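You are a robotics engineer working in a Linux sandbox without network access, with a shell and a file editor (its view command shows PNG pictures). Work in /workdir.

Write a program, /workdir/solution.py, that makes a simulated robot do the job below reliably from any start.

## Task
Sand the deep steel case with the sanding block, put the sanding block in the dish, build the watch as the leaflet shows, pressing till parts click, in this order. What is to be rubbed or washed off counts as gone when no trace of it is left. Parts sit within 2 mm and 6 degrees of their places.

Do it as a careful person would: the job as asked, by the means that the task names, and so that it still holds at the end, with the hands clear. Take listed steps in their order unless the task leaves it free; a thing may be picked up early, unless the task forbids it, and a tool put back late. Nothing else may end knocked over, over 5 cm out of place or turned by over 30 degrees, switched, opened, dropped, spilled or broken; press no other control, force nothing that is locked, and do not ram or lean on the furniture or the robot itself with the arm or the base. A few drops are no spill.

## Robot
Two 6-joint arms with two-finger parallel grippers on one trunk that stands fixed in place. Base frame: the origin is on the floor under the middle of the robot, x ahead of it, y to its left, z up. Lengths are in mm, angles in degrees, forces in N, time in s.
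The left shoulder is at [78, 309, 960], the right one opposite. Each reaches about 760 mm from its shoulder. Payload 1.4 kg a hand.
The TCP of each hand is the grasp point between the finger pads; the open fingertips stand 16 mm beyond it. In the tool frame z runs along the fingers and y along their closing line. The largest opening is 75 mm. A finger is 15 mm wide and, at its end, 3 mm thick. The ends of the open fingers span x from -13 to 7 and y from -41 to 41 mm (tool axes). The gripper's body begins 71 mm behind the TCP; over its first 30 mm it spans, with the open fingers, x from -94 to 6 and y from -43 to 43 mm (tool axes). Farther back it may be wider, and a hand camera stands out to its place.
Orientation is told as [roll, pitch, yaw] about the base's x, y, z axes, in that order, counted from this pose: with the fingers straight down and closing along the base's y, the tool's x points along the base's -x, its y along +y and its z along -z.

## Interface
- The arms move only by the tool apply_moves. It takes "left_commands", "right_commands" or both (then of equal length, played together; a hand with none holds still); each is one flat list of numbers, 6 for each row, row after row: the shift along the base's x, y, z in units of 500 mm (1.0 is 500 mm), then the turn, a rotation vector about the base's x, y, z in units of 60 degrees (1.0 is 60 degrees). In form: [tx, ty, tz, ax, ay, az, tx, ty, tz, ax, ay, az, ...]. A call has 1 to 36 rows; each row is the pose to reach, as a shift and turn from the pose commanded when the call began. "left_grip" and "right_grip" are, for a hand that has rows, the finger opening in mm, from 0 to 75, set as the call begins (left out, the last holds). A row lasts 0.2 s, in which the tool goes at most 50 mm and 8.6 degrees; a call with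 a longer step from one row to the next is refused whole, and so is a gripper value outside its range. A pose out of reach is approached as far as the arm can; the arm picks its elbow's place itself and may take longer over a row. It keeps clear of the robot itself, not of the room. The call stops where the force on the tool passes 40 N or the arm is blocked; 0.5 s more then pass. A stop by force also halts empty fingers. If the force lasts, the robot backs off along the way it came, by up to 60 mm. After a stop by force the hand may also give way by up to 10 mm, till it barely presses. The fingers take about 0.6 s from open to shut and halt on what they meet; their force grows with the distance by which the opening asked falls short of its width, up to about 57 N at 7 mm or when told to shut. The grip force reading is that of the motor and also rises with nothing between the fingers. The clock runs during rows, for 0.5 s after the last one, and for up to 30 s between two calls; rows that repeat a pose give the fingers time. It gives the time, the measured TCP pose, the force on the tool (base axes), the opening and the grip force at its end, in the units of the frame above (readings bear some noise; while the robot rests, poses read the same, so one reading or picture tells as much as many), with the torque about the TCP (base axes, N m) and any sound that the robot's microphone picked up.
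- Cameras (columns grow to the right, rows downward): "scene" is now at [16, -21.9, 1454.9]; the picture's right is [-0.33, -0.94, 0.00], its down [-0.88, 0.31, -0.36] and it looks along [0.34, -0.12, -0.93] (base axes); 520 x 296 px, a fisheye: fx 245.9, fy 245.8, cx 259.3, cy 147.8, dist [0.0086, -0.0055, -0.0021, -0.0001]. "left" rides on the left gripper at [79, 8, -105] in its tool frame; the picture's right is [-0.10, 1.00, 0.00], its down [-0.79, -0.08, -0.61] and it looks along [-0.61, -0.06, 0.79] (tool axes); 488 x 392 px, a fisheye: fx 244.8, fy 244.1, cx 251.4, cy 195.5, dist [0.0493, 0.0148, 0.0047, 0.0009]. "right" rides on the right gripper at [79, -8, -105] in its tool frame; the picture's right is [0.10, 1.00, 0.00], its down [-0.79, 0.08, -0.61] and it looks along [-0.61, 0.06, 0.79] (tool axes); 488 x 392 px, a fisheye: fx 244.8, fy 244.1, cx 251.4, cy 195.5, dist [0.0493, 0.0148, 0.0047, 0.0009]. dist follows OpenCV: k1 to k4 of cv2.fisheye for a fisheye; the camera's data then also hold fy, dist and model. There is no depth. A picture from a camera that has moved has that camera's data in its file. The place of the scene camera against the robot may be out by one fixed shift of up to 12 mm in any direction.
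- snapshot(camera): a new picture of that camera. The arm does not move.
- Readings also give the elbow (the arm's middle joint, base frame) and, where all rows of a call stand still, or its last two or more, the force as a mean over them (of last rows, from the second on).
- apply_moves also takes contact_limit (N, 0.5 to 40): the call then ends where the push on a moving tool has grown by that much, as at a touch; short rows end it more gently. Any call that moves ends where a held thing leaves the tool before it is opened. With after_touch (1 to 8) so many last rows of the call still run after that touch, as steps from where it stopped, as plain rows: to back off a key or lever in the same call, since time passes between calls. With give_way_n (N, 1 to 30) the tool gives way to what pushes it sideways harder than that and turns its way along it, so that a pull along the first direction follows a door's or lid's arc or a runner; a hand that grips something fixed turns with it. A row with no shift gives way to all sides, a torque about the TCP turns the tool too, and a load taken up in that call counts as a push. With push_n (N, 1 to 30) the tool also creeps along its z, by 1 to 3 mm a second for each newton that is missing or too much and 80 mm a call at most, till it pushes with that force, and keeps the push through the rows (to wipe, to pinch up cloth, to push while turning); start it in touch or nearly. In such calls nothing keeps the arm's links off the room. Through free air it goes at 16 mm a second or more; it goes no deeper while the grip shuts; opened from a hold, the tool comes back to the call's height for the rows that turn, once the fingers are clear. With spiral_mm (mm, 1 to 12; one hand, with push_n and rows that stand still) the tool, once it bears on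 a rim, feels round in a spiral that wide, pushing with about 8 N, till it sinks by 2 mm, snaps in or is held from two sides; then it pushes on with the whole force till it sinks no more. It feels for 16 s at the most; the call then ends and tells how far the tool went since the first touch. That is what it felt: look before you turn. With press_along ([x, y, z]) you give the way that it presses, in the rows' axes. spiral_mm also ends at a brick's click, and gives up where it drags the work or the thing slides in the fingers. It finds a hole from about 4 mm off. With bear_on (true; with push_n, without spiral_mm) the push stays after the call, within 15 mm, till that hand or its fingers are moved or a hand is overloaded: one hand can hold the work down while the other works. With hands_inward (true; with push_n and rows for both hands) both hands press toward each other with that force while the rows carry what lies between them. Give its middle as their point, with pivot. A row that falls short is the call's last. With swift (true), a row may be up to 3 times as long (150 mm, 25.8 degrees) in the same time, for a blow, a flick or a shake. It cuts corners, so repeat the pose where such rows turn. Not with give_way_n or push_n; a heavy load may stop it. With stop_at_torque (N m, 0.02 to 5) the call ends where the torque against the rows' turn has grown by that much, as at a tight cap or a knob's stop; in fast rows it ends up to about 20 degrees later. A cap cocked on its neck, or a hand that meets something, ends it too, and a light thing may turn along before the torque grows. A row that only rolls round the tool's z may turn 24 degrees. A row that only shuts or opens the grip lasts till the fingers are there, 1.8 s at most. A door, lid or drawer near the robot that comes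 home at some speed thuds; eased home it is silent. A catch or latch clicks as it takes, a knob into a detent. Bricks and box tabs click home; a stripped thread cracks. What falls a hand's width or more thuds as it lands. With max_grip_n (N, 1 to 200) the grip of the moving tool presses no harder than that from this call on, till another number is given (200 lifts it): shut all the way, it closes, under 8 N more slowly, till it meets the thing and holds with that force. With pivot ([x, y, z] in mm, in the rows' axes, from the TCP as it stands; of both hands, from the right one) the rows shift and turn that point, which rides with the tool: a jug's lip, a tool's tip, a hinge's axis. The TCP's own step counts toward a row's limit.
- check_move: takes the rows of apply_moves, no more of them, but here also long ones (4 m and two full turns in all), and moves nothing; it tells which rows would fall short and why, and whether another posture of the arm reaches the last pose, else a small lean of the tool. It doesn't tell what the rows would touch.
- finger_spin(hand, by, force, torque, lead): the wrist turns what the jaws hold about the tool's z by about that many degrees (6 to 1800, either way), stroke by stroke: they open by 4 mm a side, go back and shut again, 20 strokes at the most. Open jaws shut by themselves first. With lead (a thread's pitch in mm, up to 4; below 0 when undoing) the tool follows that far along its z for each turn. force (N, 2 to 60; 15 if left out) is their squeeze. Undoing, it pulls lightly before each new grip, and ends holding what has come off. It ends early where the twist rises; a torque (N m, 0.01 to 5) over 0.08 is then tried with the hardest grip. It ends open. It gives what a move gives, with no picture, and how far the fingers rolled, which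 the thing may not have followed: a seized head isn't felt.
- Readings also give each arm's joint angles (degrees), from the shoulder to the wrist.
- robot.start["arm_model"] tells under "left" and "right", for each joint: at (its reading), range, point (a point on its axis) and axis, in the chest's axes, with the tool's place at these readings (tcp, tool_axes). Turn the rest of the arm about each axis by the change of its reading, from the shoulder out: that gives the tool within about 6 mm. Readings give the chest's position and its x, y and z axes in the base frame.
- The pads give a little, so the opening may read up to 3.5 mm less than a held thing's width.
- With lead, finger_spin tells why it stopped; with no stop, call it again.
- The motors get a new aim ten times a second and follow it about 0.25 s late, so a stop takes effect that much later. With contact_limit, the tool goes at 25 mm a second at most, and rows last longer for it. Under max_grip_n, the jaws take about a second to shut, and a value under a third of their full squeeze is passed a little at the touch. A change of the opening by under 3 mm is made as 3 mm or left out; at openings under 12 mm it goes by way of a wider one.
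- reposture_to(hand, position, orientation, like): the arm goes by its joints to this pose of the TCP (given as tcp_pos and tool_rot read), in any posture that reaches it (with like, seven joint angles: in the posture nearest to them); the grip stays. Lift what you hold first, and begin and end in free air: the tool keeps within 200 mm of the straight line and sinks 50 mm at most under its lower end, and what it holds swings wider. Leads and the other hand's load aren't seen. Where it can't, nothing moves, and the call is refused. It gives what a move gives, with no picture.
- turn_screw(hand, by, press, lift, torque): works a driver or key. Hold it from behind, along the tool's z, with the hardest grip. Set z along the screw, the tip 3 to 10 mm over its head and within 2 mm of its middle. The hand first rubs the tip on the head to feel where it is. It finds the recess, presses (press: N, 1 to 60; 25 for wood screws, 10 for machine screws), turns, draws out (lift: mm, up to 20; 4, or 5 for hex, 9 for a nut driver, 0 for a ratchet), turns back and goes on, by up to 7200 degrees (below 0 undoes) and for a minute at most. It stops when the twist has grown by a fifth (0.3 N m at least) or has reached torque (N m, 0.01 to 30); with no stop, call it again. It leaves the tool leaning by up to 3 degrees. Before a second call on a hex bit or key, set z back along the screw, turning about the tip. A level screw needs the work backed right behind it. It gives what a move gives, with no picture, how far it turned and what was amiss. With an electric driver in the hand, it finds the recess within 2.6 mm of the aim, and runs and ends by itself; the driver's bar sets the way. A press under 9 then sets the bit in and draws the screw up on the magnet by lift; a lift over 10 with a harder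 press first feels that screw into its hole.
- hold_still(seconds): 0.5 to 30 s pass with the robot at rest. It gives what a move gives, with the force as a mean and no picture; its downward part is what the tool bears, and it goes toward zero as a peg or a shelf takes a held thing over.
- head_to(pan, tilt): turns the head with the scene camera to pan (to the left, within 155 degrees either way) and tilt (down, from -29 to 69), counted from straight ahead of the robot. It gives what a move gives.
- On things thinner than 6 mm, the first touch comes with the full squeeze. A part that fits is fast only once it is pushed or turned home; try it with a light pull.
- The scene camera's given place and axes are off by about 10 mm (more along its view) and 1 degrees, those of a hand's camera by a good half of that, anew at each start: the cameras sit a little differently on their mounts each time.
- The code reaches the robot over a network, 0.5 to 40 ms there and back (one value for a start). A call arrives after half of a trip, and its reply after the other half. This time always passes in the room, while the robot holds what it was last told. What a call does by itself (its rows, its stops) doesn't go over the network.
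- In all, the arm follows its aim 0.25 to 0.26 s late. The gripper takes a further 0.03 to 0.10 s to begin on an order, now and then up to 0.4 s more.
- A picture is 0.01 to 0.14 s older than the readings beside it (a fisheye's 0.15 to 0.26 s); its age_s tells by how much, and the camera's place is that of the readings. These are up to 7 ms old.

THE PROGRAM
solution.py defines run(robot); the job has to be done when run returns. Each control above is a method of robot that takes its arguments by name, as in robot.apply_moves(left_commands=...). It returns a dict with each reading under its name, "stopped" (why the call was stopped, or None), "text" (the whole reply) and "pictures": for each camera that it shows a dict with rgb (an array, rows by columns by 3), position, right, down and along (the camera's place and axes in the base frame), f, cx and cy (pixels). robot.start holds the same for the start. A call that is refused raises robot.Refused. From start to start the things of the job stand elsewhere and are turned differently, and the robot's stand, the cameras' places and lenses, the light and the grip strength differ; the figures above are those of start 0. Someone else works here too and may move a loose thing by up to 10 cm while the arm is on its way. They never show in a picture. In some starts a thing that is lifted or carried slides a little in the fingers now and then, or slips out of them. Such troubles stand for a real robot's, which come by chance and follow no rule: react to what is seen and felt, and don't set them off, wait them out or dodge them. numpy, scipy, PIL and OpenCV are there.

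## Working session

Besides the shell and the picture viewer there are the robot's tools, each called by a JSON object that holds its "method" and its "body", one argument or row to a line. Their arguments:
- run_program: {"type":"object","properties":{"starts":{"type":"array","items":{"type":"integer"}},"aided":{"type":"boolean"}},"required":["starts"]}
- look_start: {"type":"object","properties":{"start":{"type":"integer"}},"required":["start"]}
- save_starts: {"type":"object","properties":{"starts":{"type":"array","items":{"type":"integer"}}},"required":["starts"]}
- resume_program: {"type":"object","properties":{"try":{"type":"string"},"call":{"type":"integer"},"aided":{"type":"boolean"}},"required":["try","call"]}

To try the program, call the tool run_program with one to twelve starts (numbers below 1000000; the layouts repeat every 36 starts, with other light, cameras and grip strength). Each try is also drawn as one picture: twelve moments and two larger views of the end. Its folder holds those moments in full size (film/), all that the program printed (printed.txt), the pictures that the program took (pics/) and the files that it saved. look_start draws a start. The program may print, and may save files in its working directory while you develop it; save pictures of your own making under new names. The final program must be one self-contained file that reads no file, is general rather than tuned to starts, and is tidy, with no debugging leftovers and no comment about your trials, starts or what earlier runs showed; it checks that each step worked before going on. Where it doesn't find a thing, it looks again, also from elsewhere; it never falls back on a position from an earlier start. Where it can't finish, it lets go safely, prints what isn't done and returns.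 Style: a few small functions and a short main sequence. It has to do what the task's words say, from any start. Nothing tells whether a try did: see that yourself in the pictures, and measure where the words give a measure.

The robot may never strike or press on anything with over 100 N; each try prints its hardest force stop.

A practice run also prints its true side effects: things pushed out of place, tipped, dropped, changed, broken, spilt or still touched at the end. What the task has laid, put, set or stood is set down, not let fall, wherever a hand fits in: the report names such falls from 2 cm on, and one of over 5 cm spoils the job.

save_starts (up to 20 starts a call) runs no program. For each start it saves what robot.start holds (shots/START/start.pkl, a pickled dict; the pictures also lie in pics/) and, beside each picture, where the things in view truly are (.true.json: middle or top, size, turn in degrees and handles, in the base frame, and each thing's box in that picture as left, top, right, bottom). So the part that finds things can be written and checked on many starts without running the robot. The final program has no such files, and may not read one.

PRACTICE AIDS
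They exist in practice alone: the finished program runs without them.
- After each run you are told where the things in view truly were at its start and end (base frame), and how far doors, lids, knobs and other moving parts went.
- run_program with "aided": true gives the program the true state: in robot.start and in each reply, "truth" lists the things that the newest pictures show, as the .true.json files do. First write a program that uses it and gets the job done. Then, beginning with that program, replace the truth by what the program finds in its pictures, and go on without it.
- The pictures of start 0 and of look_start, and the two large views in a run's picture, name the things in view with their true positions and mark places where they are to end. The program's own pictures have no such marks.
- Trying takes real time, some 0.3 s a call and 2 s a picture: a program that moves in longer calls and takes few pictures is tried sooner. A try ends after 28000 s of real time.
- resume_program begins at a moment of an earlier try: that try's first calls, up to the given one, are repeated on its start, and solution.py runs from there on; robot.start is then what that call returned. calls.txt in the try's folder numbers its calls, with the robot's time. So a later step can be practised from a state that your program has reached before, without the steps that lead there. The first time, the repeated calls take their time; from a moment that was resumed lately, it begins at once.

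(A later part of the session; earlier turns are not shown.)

```bash
cd /workdir && cat src/10_geometry.py src/20_shapes.py src/25_things.py
```

```text
"""Sands the watch case, puts the sanding block in the dish and builds the watch."""
from functools import cached_property
from typing import NamedTuple

import cv2
import numpy as np
from numpy.linalg import inv, norm
from scipy.ndimage import gaussian_filter, gaussian_filter1d
from scipy.optimize import linprog
from scipy.signal import fftconvolve
from scipy.spatial.transform import Rotation

# ------------------------------------------------------------------ frames (4x4; mm and degrees)

UP = np.array([0.0, 0.0, 1.0])
FINGERS_DOWN = np.diag([-1.0, 1.0, -1.0])
TABLE = 740.0  # the level that each arm's readings are tied to when it looks at the holder


class Trouble(Exception):
    """A step did not work this time."""


class Defeat(Exception):
    """A step can't be done."""


def frame(rot=np.eye(3), pos=(0, 0, 0)):
    pose = np.eye(4)
    pose[:3, :3], pose[:3, 3] = rot, pos
    return pose


def turn(vector):
    return Rotation.from_rotvec(vector, degrees=True).as_matrix()


def turn_of(pose):
    return Rotation.from_matrix(pose[..., :3, :3]).as_rotvec(degrees=True)


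def at(x=0.0, y=0.0, z=0.0, yaw=0.0):
    return frame(turn([0, 0, yaw]), (x, y, z))


def yaw_of(pose):
    """Taken from the y axis, so that a tool's yaw does not depend on its lean."""
    return np.degrees(np.arctan2(-pose[..., 0, 1], pose[..., 1, 1]))


def tilt_of(pose):
    return np.degrees(np.arccos(np.clip(pose[2, 2], -1, 1)))


def levelled(pose, z=None):
    return at(pose[0, 3], pose[1, 3], pose[2, 3] if z is None else z, yaw_of(pose))


def carry(pose, points):
    return np.asarray(points, float) @ pose[:3, :3].T + pose[:3, 3]


def wrap(angle):
    return (angle + 180) % 360 - 180


def apart(a, b):
    """Distance of two frames, seen from above."""
    return norm(a[:2, 3] - b[:2, 3])


def between(start, end, share):
    return frame(turn(share * turn_of(end @ inv(start))) @ start[:3, :3],
                 start[:3, 3] + share * (end[:3, 3] - start[:3, 3]))


def polar(radius, angle):
    return radius * np.array([np.cos(np.radians(angle)), np.sin(np.radians(angle))])


def rect(x0, x1, y0, y1):
    return np.array([[x0, y0], [x1, y0], [x1, y1], [x0, y1]], float)


def rounded(half_x, half_y, radius, steps=5):
    angles = np.radians([90 * (corner + share) for corner in range(4) for share in np.linspace(0, 1, steps)])
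    centres = np.repeat([[1, 1], [-1, 1], [-1, -1], [1, -1]], steps, 0) * [half_x - radius, half_y - radius]
    return centres + radius * np.c_[np.cos(angles), np.sin(angles)]


def disc(radius, x=0.0, y=0.0, sides=48):
    angles = np.arange(sides) * 2 * np.pi / sides
    return [x, y] + radius / np.cos(np.pi / sides) * np.c_[np.cos(angles), np.sin(angles)]


# ------------------------------------------------------------------ shapes

# How the colour changes from outside an edge to inside it
YELLOW, WOOD, BLUE, WHITE = (.5, .5, -1), (.7, 0, -.7), (-.8, 0, .4), (0, .2, .6)
LIGHT, DARK, PLATE, LEATHER = (.33, .33, .33), (-.33, -.33, -.33), (0, 0, -1), (.7, -1, -.1)
STEEL, LUG, CHINA, GOLD, EITHER = (-.5, -.5, 1), (-.3, -.3, 1), (.7, .2, -.3), (.6, .4, -.2), (0, 0, 0)
VEIL = (130, 135, 130)  # not a change, but the colour that the glass draws its background to


def prism_edges(outline, foot, top, rim=None, crease=None, base=None, gap=2.5):
    """Samples of a prism's top outline, of its top edges seen from the front and of its foot.

    Each row holds a point, its tangent, two normals (the edge shows where just one of them faces
    the camera), the way out and the colour change.
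    """
    rows = []
    for start, end in zip(outline, np.roll(outline, -1, 0)):
        along = np.r_[(end - start) / norm(end - start), 0]
        out = np.cross(along, UP)
        count = max(1, round(norm(end - start) / gap))
        for share in (np.arange(count) + .5) / count:
            point = start + share * (end - start)
            kinds = ((top, UP, out, out + UP, rim), (top, UP, -out, out, crease), (foot, out, -UP, out - UP, base))
            rows += [[*point, z, *along, *one, *other, *way, *colour]
                     for z, one, other, way, colour in kinds if colour]
    return np.reshape(rows, (-1, 18))


def flat_edges(outline, z, colour, gap=2.5):
    """Samples of an outline that is drawn on a level face."""
    return prism_edges(outline, z, z, colour, colour, gap=gap)


def line_edges(start, end, z, colour, half_width=.7):
    """Samples of both sides of a thin line on a level face."""
    side = np.subtract(end, start)[::-1] * [1, -1] * half_width / norm(np.subtract(end, start))
    return flat_edges(np.array([start + side, end + side, end - side, start - side]), z, colour, 2)


def moved(edges, pose):
    return np.c_[carry(pose, edges[:, :3]), edges[:, 3:15] @ np.kron(np.eye(4), pose[:3, :3].T), edges[:, 15:]]


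class Prism:
    """A convex solid, given by its outline (counterclockwise) and heights, and the edges it shows."""

    def __init__(self, outline, foot, top, *colours, **options):
        self.edges = prism_edges(outline, foot, top, *colours, **options)
        self.corners = np.array([[*point, z] for point in outline for z in (foot, top)])
        out = (np.roll(outline, -1, 0) - outline) @ [[0, -1], [1, 0]]
        out /= norm(out, axis=1)[:, None]
        self.normals = np.vstack([UP, -UP, np.c_[out, np.zeros(len(out))]])
        self.offsets = np.r_[top, -foot, (out * outline).sum(1)]

    def hides(self, points, eye, grow):
        """Which points have this solid between them and the eye."""
        height = points @ self.normals.T - self.offsets - grow
        rate = (eye - points) @ self.normals.T
        cross = -height / np.where(abs(rate) < 1e-9, 1e-9, rate)
        enter = np.where(rate < 0, cross, 0).max(1, initial=0)
        return enter < np.where(rate >= 0, cross, 1).min(1, initial=1)


def spots(outline, gap=5):
    """Points along an outline."""
    return prism_edges(outline, 0, 0, EITHER, gap=gap)[:, :2]


class Thing:
    """A rigid thing. Its frame lies in its foot; pose is None until it is found.

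    It is searched at these yaws by its looks, which are (material, outline) pairs at the given height,
    and by the outlines around it, which are free of the first of those materials. A guess of its pose
    may be off by span (mm, mm, degrees).
    """

    def __init__(self, name, solids, marks=(), looks=(), around=(), height=0.0, yaws=(0,), levels=(0,), span=(7, 7, 6)):
        self.name, self.solids = name, solids
        self.edges = np.vstack([solid.edges for solid in solids] + list(marks))
        self.corners = np.reshape([corner for solid in solids for corner in solid.corners], (-1, 3))
        self.looks = [(material, spots(outline), True) for material, outline in looks]
        self.looks += [(looks[0][0], spots(outline), False) for outline in around]
        self.height, self.yaws, self.levels, self.span = height, yaws, levels, span
        self.centre = (self.corners.min(0, initial=99) + self.corners.max(0, initial=-99)) / 2
        self.pose = None

    @property
    def middle(self):
        return carry(self.pose, self.centre)

    def covers(self, points):
        """Which points lie in its bounding box or just over it."""
        return (abs(carry(inv(self.pose), points) - self.centre) < np.ptp(self.corners, axis=0) / 2 + (0, 0, 8)).all(1)


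class Part(Thing):
    """A thing to be gripped, with this width and force, at one of its grips (frames for the fingertips).

    The fingers may sink so far below a grip. A part of the watch has a seat on the case. It is let go
    by drop above that, and comes down from so far aside (along its x) as it needs to clear the bezel.
    """

    def __init__(self, *shape, width, grips, force=15, sink=0.0, seat=None, drop=0.0, aside=0.0, **search):
        super().__init__(*shape, **search)
        self.width, self.grips, self.force, self.sink = width, grips, force, sink
        self.seat, self.drop, self.aside = seat, drop, aside


CASE_FOOT = 21.7  # how high the holder bears the case
FLOOR, RIM = 2.8, 11.3  # heights in the case
DISH_FLOOR = 4
HALF_TURN, FULL_TURN = range(0, 180, 6), range(0, 360, 6)


def side_grips(height, places):
    return [at(x, 0, height, yaw) for x in places for yaw in (0, 180)]


def mirrored(half):
    return np.array([(x, -y) for x, y in half] + [(x, y) for x, y in half[::-1] if y], float)


def make_holder():
    """The holder has the case's middle as its origin; x points to the crown and y to twelve o'clock."""
    return Thing("holder", [
        Prism(rect(-32.2, 30.4, -144.1, 104.5), 0, 6.8, PLATE, LIGHT, gap=4),
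        Prism(rect(-24.8, 24.8, -22.7, 22.7), 6.8, 21.4, YELLOW, LIGHT, YELLOW),
        Prism(rect(-5.4, 5.4, -138.1, 98.2), 6.8, 21.6, YELLOW, LIGHT),
        *(Prism(disc(2.6, x, y, 8), 21.4, 28.5) for x in (-17.5, 17.5) for y in (-16.5, 16.5))],
        looks=[("yellow", rect(-2, 2, -130, -35)), ("yellow", rect(-2, 2, 35, 90))], around=[rect(-45, 18, -150, 110)],
        height=19, yaws=range(-45, 46, 3))


def make_shelf():
    """The robot's own plate, on which its arms stand."""
    shelf = Thing("shelf", [Prism(rect(-100, 165, -420, 420), 0, 130)])
    shelf.pose = at(z=TABLE)
    return shelf


def make_case():
    ring = disc(1, sides=12)
    wall = [Prism(np.array([18.4 * a, 20.8 * a, 20.8 * b, 18.4 * b]), 0, RIM) for a, b in zip(ring, np.roll(ring, -1, 0))]
    lugs = [rect(*sorted((10.9 * x, 13.6 * x)), *sorted((17 * y, 29.6 * y))) for x in (1, -1) for y in (1, -1)]
    return Thing("case", [Prism(disc(19, sides=12), 0, FLOOR), *wall, Prism(rect(21, 26.5, -2.5, 2.5), 2, 7),
                          *(Prism(lug, 1, 5.4) for lug in lugs)],
                 [prism_edges(disc(21.4), 2.4, 9.3, None, None, STEEL), *(flat_edges(lug, 5.4, LUG, 1.3) for lug in lugs)])


def make_trays():
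    board = Thing("parts board", [Prism(rect(-67.6, 67.6, -60, 60), 0, 7.6, WOOD, LIGHT, gap=3),
                                  *(Prism(disc(14, x, y, 16), 7.6, 17) for x in (-35, 35) for y in (-28, 28))],
                  looks=[("wood", rect(-62, 62, -54, 54))], around=[rect(-76, 76, -69, 69)], height=7, yaws=HALF_TURN)
    rest = Thing("strap rest", [Prism(rect(-59.7, 59.7, -44.7, 44.7), 0, 8.5, WOOD, LIGHT, gap=3),
                                *(Prism(rect(x - 3, x + 3, -38, 38), 8.5, 17) for x in (-34, 0, 34))],
                 looks=[("wood", rect(-54, 54, -39, 39))], around=[rect(-68, 68, -54, 54)], height=8, yaws=HALF_TURN)
    walls = [rect(-45, 45, y, y + 4) for y in (-40, 36)] + [rect(x, x + 4, -40, 40) for x in (-45, 41)]
    dish = Thing("dish", [Prism(rounded(44, 39, 17), 0, DISH_FLOOR), *(Prism(wall, DISH_FLOOR, 14) for wall in walls)],
                 [prism_edges(rounded(44.8, 39.4, 17), 0, 15.4, CHINA)],
                 [("white", rounded(39, 34, 14))], [rounded(56, 51, 24)], 13, HALF_TURN)
    return board, rest, dish


def make_block():
    ends = [moved(flat_edges(rect(-20.7, -.4, -11.7, 11.7), 21.1, WOOD), at(yaw=yaw) @ frame(turn([0, 90, 0])))
            for yaw in (0, 180)]
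    return Part("sanding block", [Prism(rect(-21.05, 21.05, -12.2, 12.2), 0, 21.9, PLATE)],
                [flat_edges(rect(-17.2, 17.2, -6.7, 6.7), 22.1, YELLOW, 1.5), *ends],
                [("yellow", rect(-14, 14, -4, 4)), ("dark", rect(-20, 20, -11, 11))], [rect(-23, 23, -13, 13)],
                22, HALF_TURN, width=24.5, grips=side_grips(7.5, [0]), force=200)


def make_round_parts():
    def part(name, solids, marks, looks, height, width, grip, seat, drop):
        return Part(name, solids, marks, *looks, height=height, levels=(0, 17), span=(7, 7, 0), width=width,
                    grips=[at(z=grip, yaw=yaw) for yaw in range(0, 360, 15)], seat=at(z=seat), drop=drop)

    hands = [line_edges(polar(3, angle), polar(length, angle), 6.8, LIGHT, 1) for length, angle in ((14, 30), (9.5, 145))]
    numerals = [line_edges(middle - (0, 1.9), middle + (0, 1.9), 6.35, LIGHT, 1.2)
                for middle in (polar(12.8, 90 - 30 * hour) for hour in (1, 3, 4, 5, 6, 7, 8, 9))]
    face = [("blue", disc(16, sides=16))], [disc(23.5, sides=16)]
    return (part("movement ring", [Prism(disc(18.7), 0, 4.1, WHITE, WHITE)],
                 [flat_edges(disc(14.35)[::-1], 4.1, WHITE)], [], 4, 36.5, .8, FLOOR, 9.5),
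            part("dial", [Prism(disc(18.05), 5.2, 6.35, BLUE, BLUE), Prism(disc(13, sides=16), 0, 5.2)],
                 hands + numerals, face, 6, 36, 2.8, FLOOR, 7.2),
            part("glass", [Prism(disc(20.28), 1.4, 3.7, VEIL, None, VEIL)], [], [], 3, 39, .8, RIM, 2),
            part("bezel", [Prism(disc(22.7), 0, 6.3, EITHER)],
                 [flat_edges(disc(18.75)[::-1], 6.8, GOLD)], [], 6, 45.5, 2.2, RIM - .5, 4))


def make_straps():
    """A strap has the end that goes between the lugs as its origin, and x along it."""
    def strap(name, half, seam, marks, places, side):
        length = half[-1][0]
        stitches = [line_edges((6, 8.8 * y), (seam[0], seam[1] * y), 3.8, LIGHT) for y in (1, -1)]
        looks = [("leather", rect(x - 12, x + 12, -4, 4)) for x in (length / 2, 16, length - 18)]
        around = [rect(-7, length + 7, -16, 16), rect(-12, -6, -6, 6), rect(length + 6, length + 12, -6, 6)]
        return Part(name, [Prism(mirrored(half), 0, 3.8, LEATHER, None, LEATHER, gap=2)], stitches + marks, looks, around, 3,
                    FULL_TURN, (0, 17), (12, 6, 6), width=20, grips=side_grips(1.5, places), force=9, sink=6,
                    seat=at(0, 24 * side, 0, 90 * side), drop=5.5, aside=7)

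    buckle = [line_edges(start, end, 3.2, EITHER) for start, end in
              (((72, 11), (84, 11)), ((72, -11), (84, -11)), ((73, 0), (83, 0)), ((84.2, -11), (84.2, 11)))]
    tail = [(0, 10.75), (100.4, 10.25), (106.7, 7.9), (111.4, 5.1), (114, 0)]
    return (strap("buckle strap", [(0, 10.8), (72.2, 10.1)], (56, 8.3), buckle, range(6, 72, 8), 1),
            strap("tail strap", tail, (100, 8.15), [], range(10, 100, 12), -1))
```

```bash
cd /workdir && cat src/30_view.py src/35_search.py
```

```text
# ------------------------------------------------------------------ pictures

TABLE_COLOUR = np.array([130.0, 152.0, 182.0])  # pictures are balanced so that the table looks like this
# Each material's log(red / green), log(blue / green) and log(green), and how much these vary
MATERIALS = {"table": ((-.13, .16, 5.0), (.04, .05, .35)), "yellow": ((.02, -.7, 5.3), (.08, .2, .4)),
             "dark": ((-.03, .05, 4.4), (.04, .07, .3)), "wood": ((.14, -.19, 4.85), (.045, .055, .6)),
             "leather": ((.165, -.03, 4.3), (.05, .045, .35)), "white": ((-.03, .03, 5.45), (.04, .05, .2)),
             "blue": ((-.3, .45, 4.4), (.11, .13, .35)), "grey": ((.02, -.07, 5.0), (.04, .05, .15))}


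def colour_balance(view):
    """The gain that gives the table, the bluest of the large things in view, its colour."""
    colours = view.picture["rgb"][view.hidden == 0] + 1.0
    colours = colours[colours.sum(1) > 200]
    blueness = (colours[:, 2] - colours[:, 0]) / colours.sum(1)
    return TABLE_COLOUR / np.median(colours[blueness > np.percentile(blueness, 85)], 0)


def camera_pose(picture):
    left, _, right = np.linalg.svd(np.array([picture["right"], picture["down"], picture["along"]]).T)
    return frame(left @ right, picture["position"])


class Fit(NamedTuple):
    quality: float  # the share of the thing's edges that show at this pose
    pose: np.ndarray
    certainty: np.ndarray = None  # the inverse of the pose's covariance


def best_of(fits):
    return max(fits, key=lambda fit: fit.quality, default=Fit(0.0, None))


class View:
    """A fisheye picture with the camera's pose in the room."""

    def __init__(self, picture, pose, balance=1.0, angles=None):
        self.picture, self.pose, self.balance, self.angles = picture, pose, balance, angles
        self.things = []  # those that were seen in it
        self.hidden = (cv2.blur(picture["rgb"].max(2), (5, 5)) < 4).astype(np.uint8)
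        self.hidden = cv2.dilate(self.hidden, np.ones((9, 9)))

    @cached_property
    def rgb(self):
        return (self.picture["rgb"] * self.balance).astype(np.float32)

    @cached_property
    def materials(self):
        """For each material, how likely each pixel is of it."""
        red, green, blue = np.log(cv2.GaussianBlur(self.rgb, (0, 0), .6) + 8).transpose(2, 0, 1)
        colour = np.dstack([red - green, blue - green, green])
        likeness = np.array([(1 + (((colour - mean) / spread) ** 2).sum(2) / 4) ** -3
                             for mean, spread in MATERIALS.values()], np.float32)
        return dict(zip(MATERIALS, likeness / (likeness.sum(0) + .004)))

    def project(self, points):
        lens, local = self.picture, carry(inv(self.pose), points)
        radius = np.hypot(local[..., 0], local[..., 1]) + 1e-12
        angle = np.arctan2(radius, local[..., 2])
        scale = angle * np.polyval([*lens["dist"][::-1], 1], angle ** 2) / radius
        return local[..., :2] * scale[..., None] * [lens["f"], lens["fy"]] + [lens["cx"], lens["cy"]]

    def hide(self, corners):
        hull = cv2.convexHull(np.round(self.project(corners)).astype(np.int32))
        cv2.fillConvexPoly(self.hidden, hull, 1)
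        cv2.polylines(self.hidden, [hull], True, 1, 4)

    def shows(self, pixels):
        column, row = np.moveaxis(np.round(pixels).astype(int), -1, 0)
        rows, columns = self.hidden.shape
        inside = (column > 3) & (column < columns - 4) & (row > 3) & (row < rows - 4)
        return inside & (self.hidden[row * inside, column * inside] == 0)

    def sharpness(self, points):
        """How many pixels a square millimetre of a level face covers there."""
        sight = self.pose[:3, 3] - points
        return self.shows(self.project(points)) * self.picture["f"] ** 2 * sight[..., 2] / norm(sight, axis=-1) ** 3

    def sample(self, pixels, image=None):
        return cv2.remap(self.rgb if image is None else image, pixels.astype(np.float32), None, cv2.INTER_CUBIC,
                         borderMode=cv2.BORDER_REPLICATE)

    def visible_edges(self, thing, pose, others):
        """The thing's edge samples that the camera can see, and how many it could see at best."""
        eye = carry(inv(pose), self.pose[:3, 3])
        sight = thing.edges[:, :3] - eye
        edges = thing.edges[(thing.edges[:, 6:9] * sight).sum(1) * (thing.edges[:, 9:12] * sight).sum(1) < 0]
        for solid in thing.solids:
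            edges = edges[~solid.hides(edges[:, :3], eye, -.4)]
        possible = len(edges)
        edges = edges[self.shows(self.project(carry(pose, edges[:, :3])))]
        for other in others:
            back = inv(other.pose)
            for solid in other.solids:
                edges = edges[~solid.hides(carry(back @ pose, edges[:, :3]), carry(back, self.pose[:3, 3]), -.3)]
        return edges, possible

    def contrasts(self, edges, pose, reach):
        """Each edge sample's pixel and normal, and how strongly the edge shows at steps along that normal."""
        points = carry(pose, edges[:, :3])
        pixels = self.project(points)
        along, out = (self.project(points + .1 * edges[:, k:k + 3] @ pose[:3, :3].T) - pixels for k in (3, 12))
        along /= norm(along, axis=1)[:, None] + 1e-12
        normal = along[:, ::-1] * [1, -1]
        normal *= np.sign((out * normal).sum(1))[:, None]
        steps = np.arange(-reach - 2.5, reach + 2.6, .5)
        line = pixels[:, None] + steps[:, None] * normal[:, None]
        profile = np.mean([self.sample(line + side * along[:, None]) for side in (-1.3, 0, 1.3)], 0)
        colour, blur = edges[:, None, 15:], 1.0
        if colour.max() > 2:
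            hue, light = colour - colour.mean(2, keepdims=True), profile.mean(2, keepdims=True)
            hue = hue - profile + light
            colour, blur = 2 * hue / (norm(hue, axis=2, keepdims=True) + 10) + np.interp(light, [55, 100], [.8, 0]), 2.0
        change = -2 * gaussian_filter1d(profile, blur, axis=1, order=1, mode="nearest")
        return pixels, normal, steps, np.where(colour.any(2), (change * colour).sum(2), norm(change, axis=2) / 1.7)

    def trace(self, edges, pose, reach):
        """Looks for each edge sample within so many pixels: gives its place, normal and strength."""
        pixels, normal, steps, score = self.contrasts(edges, pose, reach)
        peaks = np.maximum(score, 0) * (score >= np.roll(score, 1, 1)) * (score > np.roll(score, -1, 1))
        best = 4 + np.argmax((np.sqrt(peaks) * np.exp(-.5 * (steps / reach) ** 2))[:, 4:-4], 1)
        rows = np.arange(len(best))
        before, peak, after = (score[rows, best + k] for k in (-1, 0, 1))
        fine = np.clip(.5 * (before - after) / np.minimum(before - 2 * peak + after, -1e-6), -1, 1)
        return pixels + (steps[best] + .5 * fine)[:, None] * normal, normal, peaks[rows, best]

    def vote(self, thing, guess, others):
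        """Shifts and turns a guess in its own plane to where most edges show."""
        edges, _ = self.visible_edges(thing, guess, others)
        if len(edges) < 6:
            return guess
        pixels, normal, steps, score = self.contrasts(edges, guess, 2 * thing.span[0] + 2)
        centred = guess @ at(*thing.centre)
        rates = [((self.project(carry(centred @ at(*unit), edges[:, :3] - thing.centre)) - pixels) * normal).sum(1)
                 for unit in np.eye(4)[[0, 1, 3]]]
        moves = np.stack(np.meshgrid(*(np.arange(-most, most + .1, .5) for most in thing.span)), -1).reshape(-1, 3)
        index = np.clip(2 * (moves @ rates - steps[0]) + .5, 0, len(steps) - 1).astype(int)
        support = np.tanh(score.clip(0) / 8)[np.arange(len(edges)), index].sum(1)
        x, y, yaw = moves[np.argmax(support * (1 - .06 * ((moves / np.maximum(thing.span, 1)) ** 2).sum(1)))]
        return centred @ at(x, y, 0, yaw) @ at(*-thing.centre)

    def fit(self, thing, guess, spread, reaches=(5, 3, 2, 2), others=()):
        """Fits the thing's edges; spread is the doubt of the guess (shifts, then turns, in its axes)."""
        state, doubt = np.zeros(6), np.array(spread, float) ** -2

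        def pose(values):
            return guess @ frame(turn(values[3:]), values[:3])

        def misses(values):
            return ((self.project(carry(pose(values), edges[:, :3])) - pixels) * normal).sum(1)

        for reach in reaches:
            edges, possible = self.visible_edges(thing, pose(state), others)
            if len(edges) < 6:
                return Fit(0.0, guess, np.diag(doubt))
            pixels, normal, strength = self.trace(edges, pose(state), reach)
            for _ in range(4):
                miss = misses(state)
                slope = np.array([misses(state + 1e-3 * unit) - miss for unit in np.eye(6)]) * 1e3
                weight = np.clip(strength / 8, 0, 1) ** 2 / (1 + (4 * miss / reach) ** 2) ** 2 * 4 / reach ** 2
                certainty = slope * weight @ slope.T + np.diag(doubt)
                state -= np.linalg.solve(certainty, slope @ (weight * miss) + doubt * state)
        found = (abs(misses(state)) < .8) & (strength > 3)
        return Fit(found.sum() / max(len(found), .35 * possible), pose(state), certainty)



# ------------------------------------------------------------------ searching

CELL = 2.0
GRID = np.stack(np.meshgrid(np.arange(100, 800, CELL), np.arange(-650, 550, CELL), indexing="ij"), -1)


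def cells(points):
    """Indices of the map's cells under these points."""
    index = np.clip((points[..., :2] - GRID[0, 0]) / CELL + .5, 0, np.subtract(GRID.shape[:2], 1)).astype(int)
    return index[..., 0], index[..., 1]


def level(z):
    return np.dstack([GRID, np.full(GRID.shape[:2], z)])


def agreement(thing, shares):
    """How well the shares of the materials along a thing's outlines agree with its looks."""
    return np.prod([share if wanted else (1 - .7 * share) ** 2 for (*_, wanted), share in zip(thing.looks, shares)], 0)


def by_colours(view, thing, pixels, clear):
    """Rows of x, y, yaw and how well the colours there agree with the thing's looks; pixels are those of the map."""
    maps = {material: np.where(clear, view.sample(pixels, view.materials[material]), .3) for material, *_ in thing.looks}
    material, points, _ = thing.looks[0]
    starts = GRID[maps[material] > .5]
    starts, found = starts[::len(starts) // 2500 + 1], []
    for yaw in thing.yaws:
        spin = turn([0, 0, yaw])[:2, :2].T
        origins = starts - points[0] @ spin
        shares = [maps[material][cells(origins[:, None] + spots @ spin)].mean(1) for material, spots, _ in thing.looks]
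        found.append(np.c_[origins, np.full(len(origins), yaw), agreement(thing, shares)])
    return np.vstack(found)


def by_roundness(view, thing, pixels, clear):
    """The same for a round part that shines or is clear: how well the edges there follow its outline."""
    picture = cv2.GaussianBlur(view.sample(pixels), (0, 0), .6)
    picture -= .85 * picture.mean(2, keepdims=True)
    slope = np.gradient(picture, axis=0) + 1j * np.gradient(picture, axis=1)
    offsets = CELL * (np.arange(-14, 15)[:, None] + 1j * np.arange(-14, 15))
    band = np.exp(-(abs(offsets) - thing.width / 2) ** 2 / 4)
    scores = fftconvolve(clear * (slope ** 2).sum(2) / ((abs(slope) ** 2).sum(2) + 1.5),
                         band / band.sum() * np.exp(-2j * np.angle(offsets)), "same").real
    return np.dstack([GRID, 0 * scores, scores])[scores > .3]


def likely_poses(view, thing, z):
    """A few poses at this height where the view looks most like the thing."""
    points, best = level(z + thing.height), []
    found = (by_colours if thing.looks else by_roundness)(view, thing, view.project(points), view.sharpness(points) > .15)
    while len(best) < 6 and found[:, 3].max(initial=0) > .12:
        x, y, yaw, score = found[found[:, 3].argmax()]
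        best.append(Fit(score * min(view.sharpness(np.array([[x, y, z]]))[0], 1) ** .3, at(x, y, z, yaw)))
        found = found[(norm(found[:, :2] - [x, y], axis=1) > 12) | (abs(wrap(found[:, 2] - yaw)) > 40)]
    return best


def height_map(things):
    """How high these things stand over the table."""
    heights = np.zeros(GRID.shape[:2], np.float32)
    solids = [carry(thing.pose, solid.corners) for thing in things for solid in thing.solids]
    for corners in sorted(solids, key=lambda corners: corners[:, 2].mean()):
        outline = np.round((corners[:, 1::-1] - GRID[0, 0, ::-1]) / CELL * 16).astype(np.int32)
        cv2.fillConvexPoly(heights, cv2.convexHull(outline), max(corners[1::2, 2].mean() - TABLE, 1), shift=4)
    return heights


def resting(thing, pose, heights):
    """The pose in which the thing rests on these heights, under or over its given one."""
    middle = thing.edges[:, :2].mean(0)
    sole = np.vstack([(thing.edges[:, :2] - middle) * share for share in (.5, .95)])
    centre = levelled(pose @ at(*middle), TABLE)
    under = heights[cells(carry(centre, np.c_[sole, 0 * sole[:, 0]]))]
    rise_x, rise_y, z = linprog([0, 0, 1], -np.c_[sole, np.ones(len(sole))], -under, bounds=[(-.6, .6)] * 2 + [(0, None)]).x
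    return centre @ frame(turn(np.degrees(np.arctan([rise_y, -rise_x, 0]))), z * UP) @ at(*-middle)


def likeness(view, thing, pose):
    """How well the colours at this pose agree with the thing's looks; what is hidden counts half in its favour."""
    shares = []
    for material, points, wanted in thing.looks:
        pixels = view.project(carry(pose, np.c_[points, np.full(len(points), thing.height)]))
        seen = view.sample(pixels[None], view.materials[material])[0, view.shows(pixels)].clip(0, 1)
        shares.append((seen.sum() + (.7 if wanted else .1)) / (len(seen) + 1))
    return np.sqrt(agreement(thing, shares))


def turned_to_twelve(view, pose):
    """The dial's pose with y toward twelve o'clock, from its hands at ten past ten and its ring of numerals."""
    def brightness(marks):
        radius, angle, z = np.transpose(marks)
        angles = np.radians(yaws[:, None] + angle)
        pixels = view.project(carry(pose, np.dstack([radius * np.cos(angles), radius * np.sin(angles), z + 0 * angles])))
        shown = view.shows(pixels)
        return (view.sample(pixels)[..., 0] * shown).sum(1) / np.maximum(shown.sum(1), 1)

    yaws = np.arange(0, 360, .5)
    hands = brightness([(radius, angle, 6.8) for radius in range(3, 10) for angle in (30, 145)])
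    numerals = brightness([(radius, angle, 6.35) for radius in (11.7, 12.7, 13.7) for angle in range(0, 360, 30)])
    return pose @ at(yaw=yaws[np.argmax(gaussian_filter1d(hands + 3 * numerals, 4, mode="wrap"))])


def turned_to_lugs(view, case, pose):
    """The case's pose turned to where its lugs show best; this needs a view along them."""
    def contrast(yaw):
        outside, inside = (view.sample(view.project(carry(pose @ at(yaw=yaw), lugs[:, :3] + side * lugs[:, 12:15]))[None])[0]
                           for side in (.6, -.6))
        change = ((inside - outside) * LUG).sum(1)
        return (change / np.sqrt(abs(change) + 4)).sum()

    lugs = view.visible_edges(case, pose, ())[0]
    lugs = lugs[norm(lugs[:, :2], axis=1) > 23] * np.r_[np.ones(14), 0, np.ones(3)]
    if len(lugs) < 10:
        return pose
    yaws = np.arange(-12, 12.1, .5)
    return pose @ at(yaw=yaws[np.argmax(gaussian_filter1d([contrast(yaw) for yaw in yaws], 2))])
```

```bash
cd /workdir && cat src/40_arm.py src/50_bench.py
```

```text
# ------------------------------------------------------------------ the arms

JOINTS = [0, 1, 3, 4, 5, 6]  # the third reading is no joint on these arms
STIFFNESS = np.array([80, 80, 80, 10, 10, 10.0])  # N m a radian
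SAG = np.array([0, -.18, .12, -.39, 0, 0])  # degrees that a joint gives for each mm that a degree lifts the tool
DRIFT = np.diag([.1, .1, .1, .2, .2, .2, .3, .3, .3]) ** 2  # how much an arm's errors may change from look to look
TIP = (0, 0, 17)  # between the fingertips
CRUISE = TABLE + 46  # nothing but the leaflets stands this high


def fingertips(yaw, lean):
    """The tool's pose with its fingertips' lowest corner at the origin; lean points them away from the camera."""
    corner, inset = np.interp(lean, [-8, 8], [-5.5, 6.5]), np.interp(lean, [-25, -8, 8, 30], [-1, -3, 3, 1.5])
    tool = frame(turn([0, -lean, 0]) @ FINGERS_DOWN) @ at(-corner, 0, -17)
    return at(yaw=yaw) @ at(-inset) @ tool


def finger_outline(width):
    """The fingers' outline as the hand camera sees it, in the tool's frame."""
    rows, sight = [], np.array([-.5, 0, .86])
    lines = (((6.5, 2.62, 16), (6.5, 7.39, -10.86), (0, 1, 0), 12), ((6.5, .3, 16), (6.5, 2.3, 16), (0, 0, 1), 4),
             ((6.5, 7.39, -10.86), (6.65, 15.12, -30), (0, 1, 0), 20), ((6.5, 0, 16), (-5.57, 0, 16), (0, -1, 0), 5),
             ((-5.57, 0, 16), (-30, .68, -12), (0, -1, 0), 20))
    for side in ([1, 1, 1], [1, -1, 1]):
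        for start, end, out, count in lines:
            start, end = (np.add(point, [0, width / 2, 0]) * side for point in (start, end))
            rows += [[*(start + share * (end - start)), *(end - start) / norm(end - start), *sight, *-sight,
                      *np.multiply(out, side), *DARK] for share in (np.arange(count) + .5) / count]
    return Thing("fingers", [], [np.array(rows)])


def hand_hulls(width):
    """Corners of the convex pieces of the hand: two for each finger, the body and the camera."""
    tip = [(x, y, 16) for x in (6.5, -5.6) for y in (0, 2.6)]
    middle = [(x, y, -11) for x in (6.5, -30) for y in (0, 7.4)]
    root = [(7, 0, -56), (7, 27, -56), (-60, 0, -40), (-60, 20, -50)]
    fingers = [np.add(piece, [0, width / 2, 0]) * [1, side, 1]
               for side in (1, -1) for piece in (tip + middle, middle + root)]
    body = [(x, y, z) for x in (-94, -45, 8) for y in np.linspace(-1, 1, 3) * max(45, width / 2 + 28) for z in (-60, -100)]
    camera = [(x, y, z) for x in (65, 101) for y in (-28, 28) for z in (-92, -125)]
    return [*fingers, np.array(body, float), np.array(camera, float)]


class Chain:
    """An arm's kinematics; each method takes any number of poses at once."""

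    def __init__(self, model, chest):
        self.home, self.limits = np.array(model["at"])[JOINTS], np.array(model["range"])[JOINTS]
        self.axes = np.array(model["axis"])[JOINTS]
        self.axes /= norm(self.axes, axis=1)[:, None]
        self.points = np.array(model["point"])[JOINTS] + chest
        left, _, right = np.linalg.svd(np.array(model["tool_axes"]).T)
        self.tool = frame(left @ right, np.add(model["tcp"], chest))

    def forward(self, angles):
        """The tool's pose and how it changes with each joint (mm and degrees a degree)."""
        pose = np.broadcast_to(np.eye(4), (*angles.shape[:-1], 4, 4))
        axes, points = [], []
        for k, (axis, point) in enumerate(zip(self.axes, self.points)):
            axes.append(pose[..., :3, :3] @ axis)
            points.append(pose[..., :3, :3] @ point + pose[..., :3, 3])
            cross = np.zeros((4, 4))
            cross[:3, :3], cross[:3, 3] = np.cross(np.eye(3), axis), np.cross(point, axis)
            angle = np.radians(angles[..., k] - self.home[k])[..., None, None]
            pose = pose @ (np.eye(4) + np.sin(angle) * cross + (1 - np.cos(angle)) * cross @ cross)
        pose = pose @ self.tool
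        rates = [np.concatenate([np.radians(np.cross(axis, pose[..., :3, 3] - point)), axis], -1)
                 for axis, point in zip(axes, points)]
        return pose, np.stack(rates, -1)

    def bearing(self, pose):
        return np.degrees(np.arctan2(pose[..., 1, 3] - self.points[0, 1], pose[..., 0, 3] - self.points[0, 0]))

    def solve(self, pose):
        """Joint angles for a pose; far beyond the limits where it is out of reach."""
        swing = self.bearing(pose) - self.bearing(self.tool)
        angles = np.broadcast_to([0, 50, 60, 60, 90, 0.0], (*pose.shape[:-2], 6)).copy()
        angles[..., 0] = wrap(self.home[0] + swing * self.axes[0, 2])
        angles[..., 5] = wrap(self.home[5] + (yaw_of(pose) - yaw_of(self.tool) - swing) * self.axes[5, 2])
        for _ in range(14):
            now, rates = self.forward(angles)
            miss = np.concatenate([pose[..., :3, 3] - now[..., :3, 3], turn_of(pose @ inv(now))], -1)
            step = np.linalg.solve(rates + 1e-9 * np.eye(6), miss[..., None])[..., 0]
            angles += step * 20 / np.maximum(abs(step).max(-1, keepdims=True), 20)
        return np.where(abs(miss).max(-1, keepdims=True) < .05, angles, 999)

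    def room(self, angles):
        """Degrees to the nearest limit or to a nearly straight elbow."""
        return np.minimum(angles - self.limits[:, 0] - [0, 0, 10, 0, 0, 0], self.limits[:, 1] - angles).min(-1)


class Arm:
    """One arm. Its joints are read with offsets and its place with a shift; looks at known things tell both."""

    def __init__(self, robot, side):
        self.robot, self.side = robot, side
        self.chain = Chain(robot.start["arm_model"][side], np.array(robot.start["chest position"]))
        self.errors = np.array([0, -2.1, 1.2, .8, 0, 0, 6, 0, -3])
        self.doubt = np.diag([1.5, .7, .7, 2.5, 2.5, 3, 20, 20, 10]) ** 2
        self.balance, self.tied, self.clicks = 1.0, False, 0
        self.lags = []  # by how much the tool trailed its aim when it came down here
        self.shunned = []  # tool poses at which something went wrong
        self.load = self.held = None  # the thing in the fingers, and its pose in the tool's frame
        self.note(robot.start)
        self.aim = self.read
        self.mount = self.find_mount(robot.start["pictures"][side])

    def find_mount(self, picture):
        """Where the camera truly sits on the hand, from the outline of the fingers."""
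        given = inv(self.read) @ camera_pose(picture)
        view, fingers = View(picture, given), finger_outline(self.width)
        return inv(best_of(view.fit(fingers, at(*shift), (4, 4, 4, .5, .5, .5), (16, 12, 8, 5, 3, 2))
                           for shift in (np.zeros(3), *6 * np.eye(3), *-6 * np.eye(3))).pose) @ given

    def note(self, reply):
        rot = Rotation.from_euler("xyz", reply[self.side + "_tool_rot"], degrees=True).as_matrix()
        self.read = frame(rot @ FINGERS_DOWN, reply[self.side + "_tcp_pos"])
        self.angles = self.chain.solve(self.read)
        if self.angles[0] == 999:
            self.angles = np.array(reply[self.side + "_joint angles"])[JOINTS]
        self.width = reply[self.side + "_grip_width"]
        self.clicks += sum(line.count("snap") for line in reply["text"].splitlines() if line.startswith("heard"))

    def sag(self, angles):
        return SAG * self.chain.forward(angles)[1][..., 2, :]

    def truly(self, angles, errors):
        """Where the tool truly is at these readings of the joints."""
        pose = self.chain.forward(angles + errors[..., :6] + self.sag(angles))[0]
        pose[..., :3, 3] += errors[..., 6:]
        return pose

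    def joints(self, pose):
        """What the joints read when the tool truly is at this pose."""
        angles = self.chain.solve(at(*-self.errors[6:]) @ pose) - self.errors[:6]
        return angles - self.sag(angles - self.sag(angles))

    @property
    def pose(self):
        return self.truly(self.angles, self.errors)

    def look(self):
        self.note(self.robot.hold_still(seconds=.6))  # a picture is older than the readings
        picture = self.robot.snapshot(camera=self.side)["pictures"][self.side]
        view = View(picture, self.pose @ self.mount, self.balance, self.angles)
        for hull in hand_hulls(self.width)[:-1]:
            view.hide(carry(self.pose, hull))
        return view

    def anchor(self, view, seen, known):
        """Learns from the fit of a fixed thing that is seen elsewhere than it is known to be."""
        trials = self.errors + 1e-2 * np.vstack([np.zeros(9), np.eye(9)])
        gaps = inv(known) @ self.truly(view.angles, trials) @ self.mount @ inv(view.pose) @ seen.pose
        misses = np.c_[gaps[:, :3, 3], turn_of(gaps)]
        rates, noise = (misses[1:] - misses[0]).T * 1e2, inv(seen.certainty)
        noise *= 4 + 150 * np.trace(noise[3:, 3:])
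        self.doubt += DRIFT
        gain = self.doubt @ rates.T @ inv(rates @ self.doubt @ rates.T + noise)
        self.errors = self.errors - gain @ misses[0]
        self.doubt -= gain @ rates @ self.doubt
        view.pose = self.truly(view.angles, self.errors) @ self.mount

    def play(self, aims, step=45, opening=None, **options):
        """Commands these poses (as the motors read them) at up to step mm a row; tells whether all were run."""
        if opening is not None:
            options[self.side + "_grip"] = float(np.clip(opening, 0, 75))
        path = []
        for start, end in zip([self.aim, *aims], aims):
            count = int(max(norm(end[:3, 3] - start[:3, 3]) / step, norm(turn_of(end @ inv(start))) / 8)) + 1
            path += [between(start, end, (k + 1) / count) for k in range(count)]
        for first in range(0, len(path), 36):
            rows = path[first:first + 36]
            options[self.side + "_commands"] = [
                float(number) for aim in rows
                for number in (*(aim[:3, 3] - self.aim[:3, 3]) / 500, *turn_of(aim @ inv(self.aim)) / 60)]
            reply = self.robot.apply_moves(**options)
            self.note(reply)
            stopped = reply["stopped"] or "out of reach" in reply["text"]
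            self.aim = self.read if stopped else rows[-1]
            if self.load and self.width < self.load.width - 6:
                lost, self.load = self.load, None
                lost.pose = levelled(self.pose @ self.held, TABLE)
                raise Trouble(f"the {lost.name} slipped out")
            if stopped:
                return False
        return True

    def insist(self, went_well, pose, what_else):
        if not went_well:
            self.shunned.append(pose)
            raise Trouble(f"the {self.side} arm {what_else}")

    def rise(self, by, step=12, aside=0.0):
        return self.play([at(*by * UP + aside) @ self.aim] * 2, step)

    def grip(self, opening, rows=4, **options):
        return self.play([self.aim] * rows, opening=opening, **options)

    def lowest(self, poses):
        """The height of the lowest point of the fingertips and the load, at these tool poses."""
        points = [TIP, *(carry(self.held, self.load.corners) if self.load else ())]
        return (poses[..., 2, :3] @ np.transpose(points)).min(-1) + poses[..., 2, 3]

    def travel(self, pose, opening=None):
        """Rises over the things on the table and swings by the joints to a pose, or to over it."""
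        if self.lowest(self.pose) < CRUISE - 5:
            self.rise(CRUISE - self.lowest(self.pose))
        goal = self.joints(at(z=max(CRUISE - self.lowest(pose), 0)) @ pose)
        self.insist(self.chain.room(goal) > -8, pose, "can't reach")
        self.doubt += DRIFT * norm(goal - self.angles) / 20
        rows = int(1.6 * norm((goal - self.angles) / [3, 3, 3, 5, 5, 5])) + 2
        shares = np.sin(np.arange(rows + 1) / rows * np.pi / 2) ** 2
        path = self.chain.forward(self.angles + shares[:, None] * (goal - self.angles))[0]
        path[:, 2, 3] += np.interp(shares, [0, 1], self.lowest(path[[0, -1]])) - self.lowest(path)
        self.insist(self.play([*path[1:], path[-1]], opening=opening), pose, "was stopped on its way")
        self.lags = []
        if norm(self.aim[:3, 3] - self.read[:3, 3]) > 7:
            self.aim = self.read

    def park(self):
        pose = at(260, 420 * np.sign(self.chain.points[0, 1]), TABLE + 180) @ fingertips(0, 0)
        if apart(self.pose, pose) > 40:
            self.travel(pose)

    def arrive(self, pose, aside=0.0):
        """Comes down on a pose with all joints moving, and makes up for the lag that they show on the way."""
        angles = self.joints(pose)
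        self.insist(self.chain.room(angles) > -8, pose, "can't reach")
        starts = self.joints(np.array([frame(turn([*tilt, 0]) @ pose[:3, :3], pose[:3, 3] + 21 * UP + aside)
                                       for tilt in disc(4.4, sides=12)]))
        best = np.argmax(np.minimum(abs(starts - angles).min(1), self.chain.room(starts) + 3))
        self.insist(self.chain.room(starts[best]) > -8, pose, "can't reach")
        start, end = self.chain.forward(np.array([starts[best], angles]))[0]
        self.insist(self.play([start] * 2, 8), pose, "was stopped")
        for share in (.35, .65):
            self.play([between(start, end, share)] * 2, 4)
            self.lags.append([*(self.aim - self.read)[:3, 3], *turn_of(self.aim @ inv(self.read))])
        lag = np.mean(self.lags[-6:], 0)
        self.play([frame(turn(lag[3:]) @ end[:3, :3], end[:3, 3] + lag[:3])] * 2, 3)

    def straining(self, angles, force, point, most=np.inf):
        """The aim at which the soft joints, held at these angles, put just this force on a point of the tool.

        The force is scaled down where that aim would lie over most mm away.
        """
        pose, rates = self.chain.forward(angles + self.errors[:6] + self.sag(angles))
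        wrench = np.r_[np.degrees(force), np.cross(pose[:3, :3] @ point, force)]
        give = np.degrees(wrench @ rates / 1000 / STIFFNESS)
        return self.chain.forward(angles + give * min(1, most / norm(rates[:3] @ give)))[0]


# ------------------------------------------------------------------ what lies where

FOUND = .45  # the score from which a thing counts as seen


class Bench:
    """The arms, the things and the bare places of the table."""

    def __init__(self, robot):
        self.arms = [Arm(robot, side) for side in ("left", "right")]
        self.holder, self.case, self.block = make_holder(), make_case(), make_block()
        self.board, self.rest, self.dish = self.trays = make_trays()
        self.ring, self.dial, self.glass, self.bezel = self.round_parts = make_round_parts()
        self.buckle, self.tail = self.straps = make_straps()
        self.parts = [self.block, self.tail, self.buckle, self.dial, self.ring, self.bezel, self.glass]  # not yet fitted
        self.things = [make_shelf(), self.holder, self.case, *self.loose]
        self.bare = np.zeros(GRID.shape[:2], np.uint8)
        self.active = None

    @property
    def loose(self):
        return [*self.trays, *self.parts]

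    @property
    def clicks(self):
        return sum(arm.clicks for arm in self.arms)

    def fitted(self, part):
        self.parts.remove(part)
        for arm in self.arms:
            arm.clicks = 0

    def use(self, arm):
        if arm is not self.active:
            self.arms[arm is self.arms[0]].park()
            self.active = arm

    def holding(self, thing):
        return next((arm for arm in self.arms if arm.load is thing), None)

    def others(self, thing):
        return [other for other in self.things if other is not thing and other.pose is not None]

    def look(self, arm):
        """Takes a picture and sets by it the arm's errors, its load, the things nearby and the bare places."""
        view = arm.look()
        if not arm.tied:
            arm.balance = view.balance = colour_balance(view)
        if arm.load:
            arm.load.pose = arm.pose @ arm.held
        self.tie(arm, view)
        if arm.load:
            self.watch_load(view, arm)
        if self.holder in view.things:
            self.locate_case(view)
        for thing in self.loose:
            if thing.pose is not None and thing is not arm.load and norm(thing.middle - arm.pose[:3, 3]) < 150:
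                self.detect([view], thing, anywhere=False)
        if arm.tied:
            points = level(TABLE)
            bare = (view.sharpness(points) > .1) & (view.sample(view.project(points), view.materials["table"]) > .5)
            self.bare |= cv2.morphologyEx(bare.astype(np.uint8), cv2.MORPH_OPEN, np.ones((4, 4)))
        return view

    def tie(self, arm, view):
        """The holder is fixed, level and square to the table: it shows how the arm's readings are off."""
        def fit(guess):
            return view.fit(holder, guess, (10, 10, 10, 3, 3, 3), (14, 8, 5, 3, 2, 2), self.others(holder))

        holder = self.holder
        seen = fit(holder.pose) if arm.tied else best_of(fit(guess.pose) for guess in likely_poses(view, holder, TABLE))
        if .5 < seen.quality < .86:  # its long edges may fit though it lies farther along
            seen = best_of([seen, *(fit(seen.pose @ at(y=along)) for along in (-12, 12))])
        if seen.quality < .62 or view.shows(view.project(carry(seen.pose, holder.edges[:, :3]))).mean() < .55:
            return
        if holder.pose is None:
            holder.pose = at(*seen.pose[:2, 3], TABLE, 15 * round(yaw_of(seen.pose) / 15))
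            self.case.pose = holder.pose @ at(z=CASE_FOOT)
        arm.anchor(view, seen, holder.pose)
        arm.tied = True
        view.things.append(holder)

    def locate_case(self, view):
        """The case has some play between the holder's pins."""
        case = self.case
        if apart(view.pose, case.pose) < 170:
            quality, pose, _ = view.fit(case, case.pose, (1.5, 1.5, .1, .1, .1, .1), (4, 3, 2, 2), self.others(case))
            if quality > .6 and apart(pose, self.holder.pose) < 3:
                case.pose = at(*.6 * (pose - case.pose)[:2, 3]) @ case.pose

    def seated(self, part, pose):
        gap = (inv(self.case.pose @ part.seat) @ pose)[:3, 3]
        return norm(gap[:2]) < 3 and abs(gap[2]) < 2

    def match(self, view, thing, guess, spread):
        """Fits a loose thing near a guess; the quality also tells how well it is seen and how its colours agree."""
        others = self.others(thing)
        guess = view.vote(thing, guess, others)
        if thing is self.dial:
            guess = turned_to_twelve(view, guess)
        quality, pose, _ = view.fit(thing, guess, spread, (4, 3, 2, 2), others)
        core = carry(pose, (thing.edges[:, :3] + thing.centre) / 2)
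        if thing in self.parts and any(other.covers(core).mean() > .7 for other in others if other in self.parts):
            return Fit(0.0, pose)
        shown = np.clip(view.sharpness(carry(pose, thing.edges[:, :3])) / .8, 0, 1).mean()
        colours = .5 + likeness(view, thing, pose) / 2 if thing.looks else np.sqrt(quality)
        return Fit(quality * shown ** .3 * colours, pose)

    def fit(self, view, thing, guess, ground):
        """The same where it can rest: in its seat or on the ground, a map of heights."""
        if thing in self.trays:
            if np.mean(ground[cells(carry(guess, thing.edges[:, :3]))] > 0) > .3:
                return Fit(0.0, guess)
            return self.match(view, thing, guess, (6, 6, 4, 1.5, 1.5, 5))
        if thing.seat is not None and apart(self.case.pose @ thing.seat, guess) < 6:
            seat = self.case.pose @ thing.seat
            fit = self.match(view, thing, levelled(guess, seat[2, 3]), (3, 3, .3, .5, .5, 3))
            if fit.quality > FOUND and self.seated(thing, fit.pose):
                return fit
        on, beside = (resting(thing, guess, heights) for heights in (ground, cv2.erode(ground, np.ones((5, 5)))))
        height = .5 if self.board in view.things and on[2, 3] > TABLE + 10 and thing in self.round_parts else 1.5
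        return best_of(self.match(view, thing, rest, (6, 6, height, 1, 1, 5) if tilt_of(rest) < 1 else (6, 6, 3, 4, 4, 5))
                       for rest in [on, beside][:1 + (abs(on - beside).max() > .1)]
                       if abs(carry(rest, thing.centre) - carry(guess, thing.centre))[2] < 11)

    def detect(self, views, thing, anywhere=True):
        """Looks for a thing in these views, at its last place or anywhere around; tells whether it shows."""
        above = self.loose[self.loose.index(thing):] + [arm.load for arm in self.arms]
        ground = height_map([other for other in self.others(thing) if other not in above])
        guesses = [(view, fit) for view in views for z in thing.levels * anywhere
                   for fit in likely_poses(view, thing, TABLE + z)
                   if thing.pose is None or apart(fit.pose, thing.pose) < 230]
        guesses = [(view, fit.pose) for view, fit in sorted(guesses, key=lambda guess: -guess[1].quality)[:24]]
        best, seen_in = Fit(FOUND, None), None
        for view, guess in [(view, thing.pose) for view in views if thing.pose is not None] + guesses:
            quality, pose, _ = self.fit(view, thing, guess, ground)
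            if quality and thing.pose is not None and abs(pose - thing.pose)[:3] @ (20, 0, 0, 1) @ (1, 1, 0) < 8:
                quality += .1  # it is most likely where it was
            if quality > best.quality:
                best, seen_in = Fit(quality, pose), view
        if seen_in:
            thing.pose = best.pose
            seen_in.things.append(thing)
        return bool(seen_in)

    def watch_load(self, view, arm):
        """Measures how the thing sits in the fingers, where it may have slid."""
        thing = arm.load
        thing.pose = arm.pose @ arm.held
        others = self.others(thing)
        still = view.fit(thing, thing.pose, (.8, .8, .8, 1, 1, 1.5), (2, 2, 2), others)
        slid = view.fit(thing, view.vote(thing, thing.pose, others), (2, 2, 2.5, 5, 5, 2), (5, 3, 2, 2), others)
        faint = thing is self.glass and apart(thing.pose, self.case.pose) < 40  # the case's rim looks much like it
        quality, pose, _ = slid if slid.quality > max(still.quality + (.3 if faint else .08), .5) else still
        if quality > .3:
            thing.pose, arm.held = pose, inv(arm.pose) @ pose

    def heights(self, skip):
        """Two maps of heights over the table: of the known things, and of what else may stand there."""
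        hidden = (self.bare == 0) & (height_map(self.others(None)) == 0)
        depth = CELL * cv2.distanceTransform(hidden.astype(np.uint8), cv2.DIST_L2, 5).clip(0, 200)
        behind = np.inf if self.holder.pose is None else self.holder.pose[0, 3] + 60
        unknown = np.clip(2.3 * (depth - 3), 0, np.where(GRID[..., 0] > behind, 270, 26))
        return height_map(self.others(skip)), unknown
```

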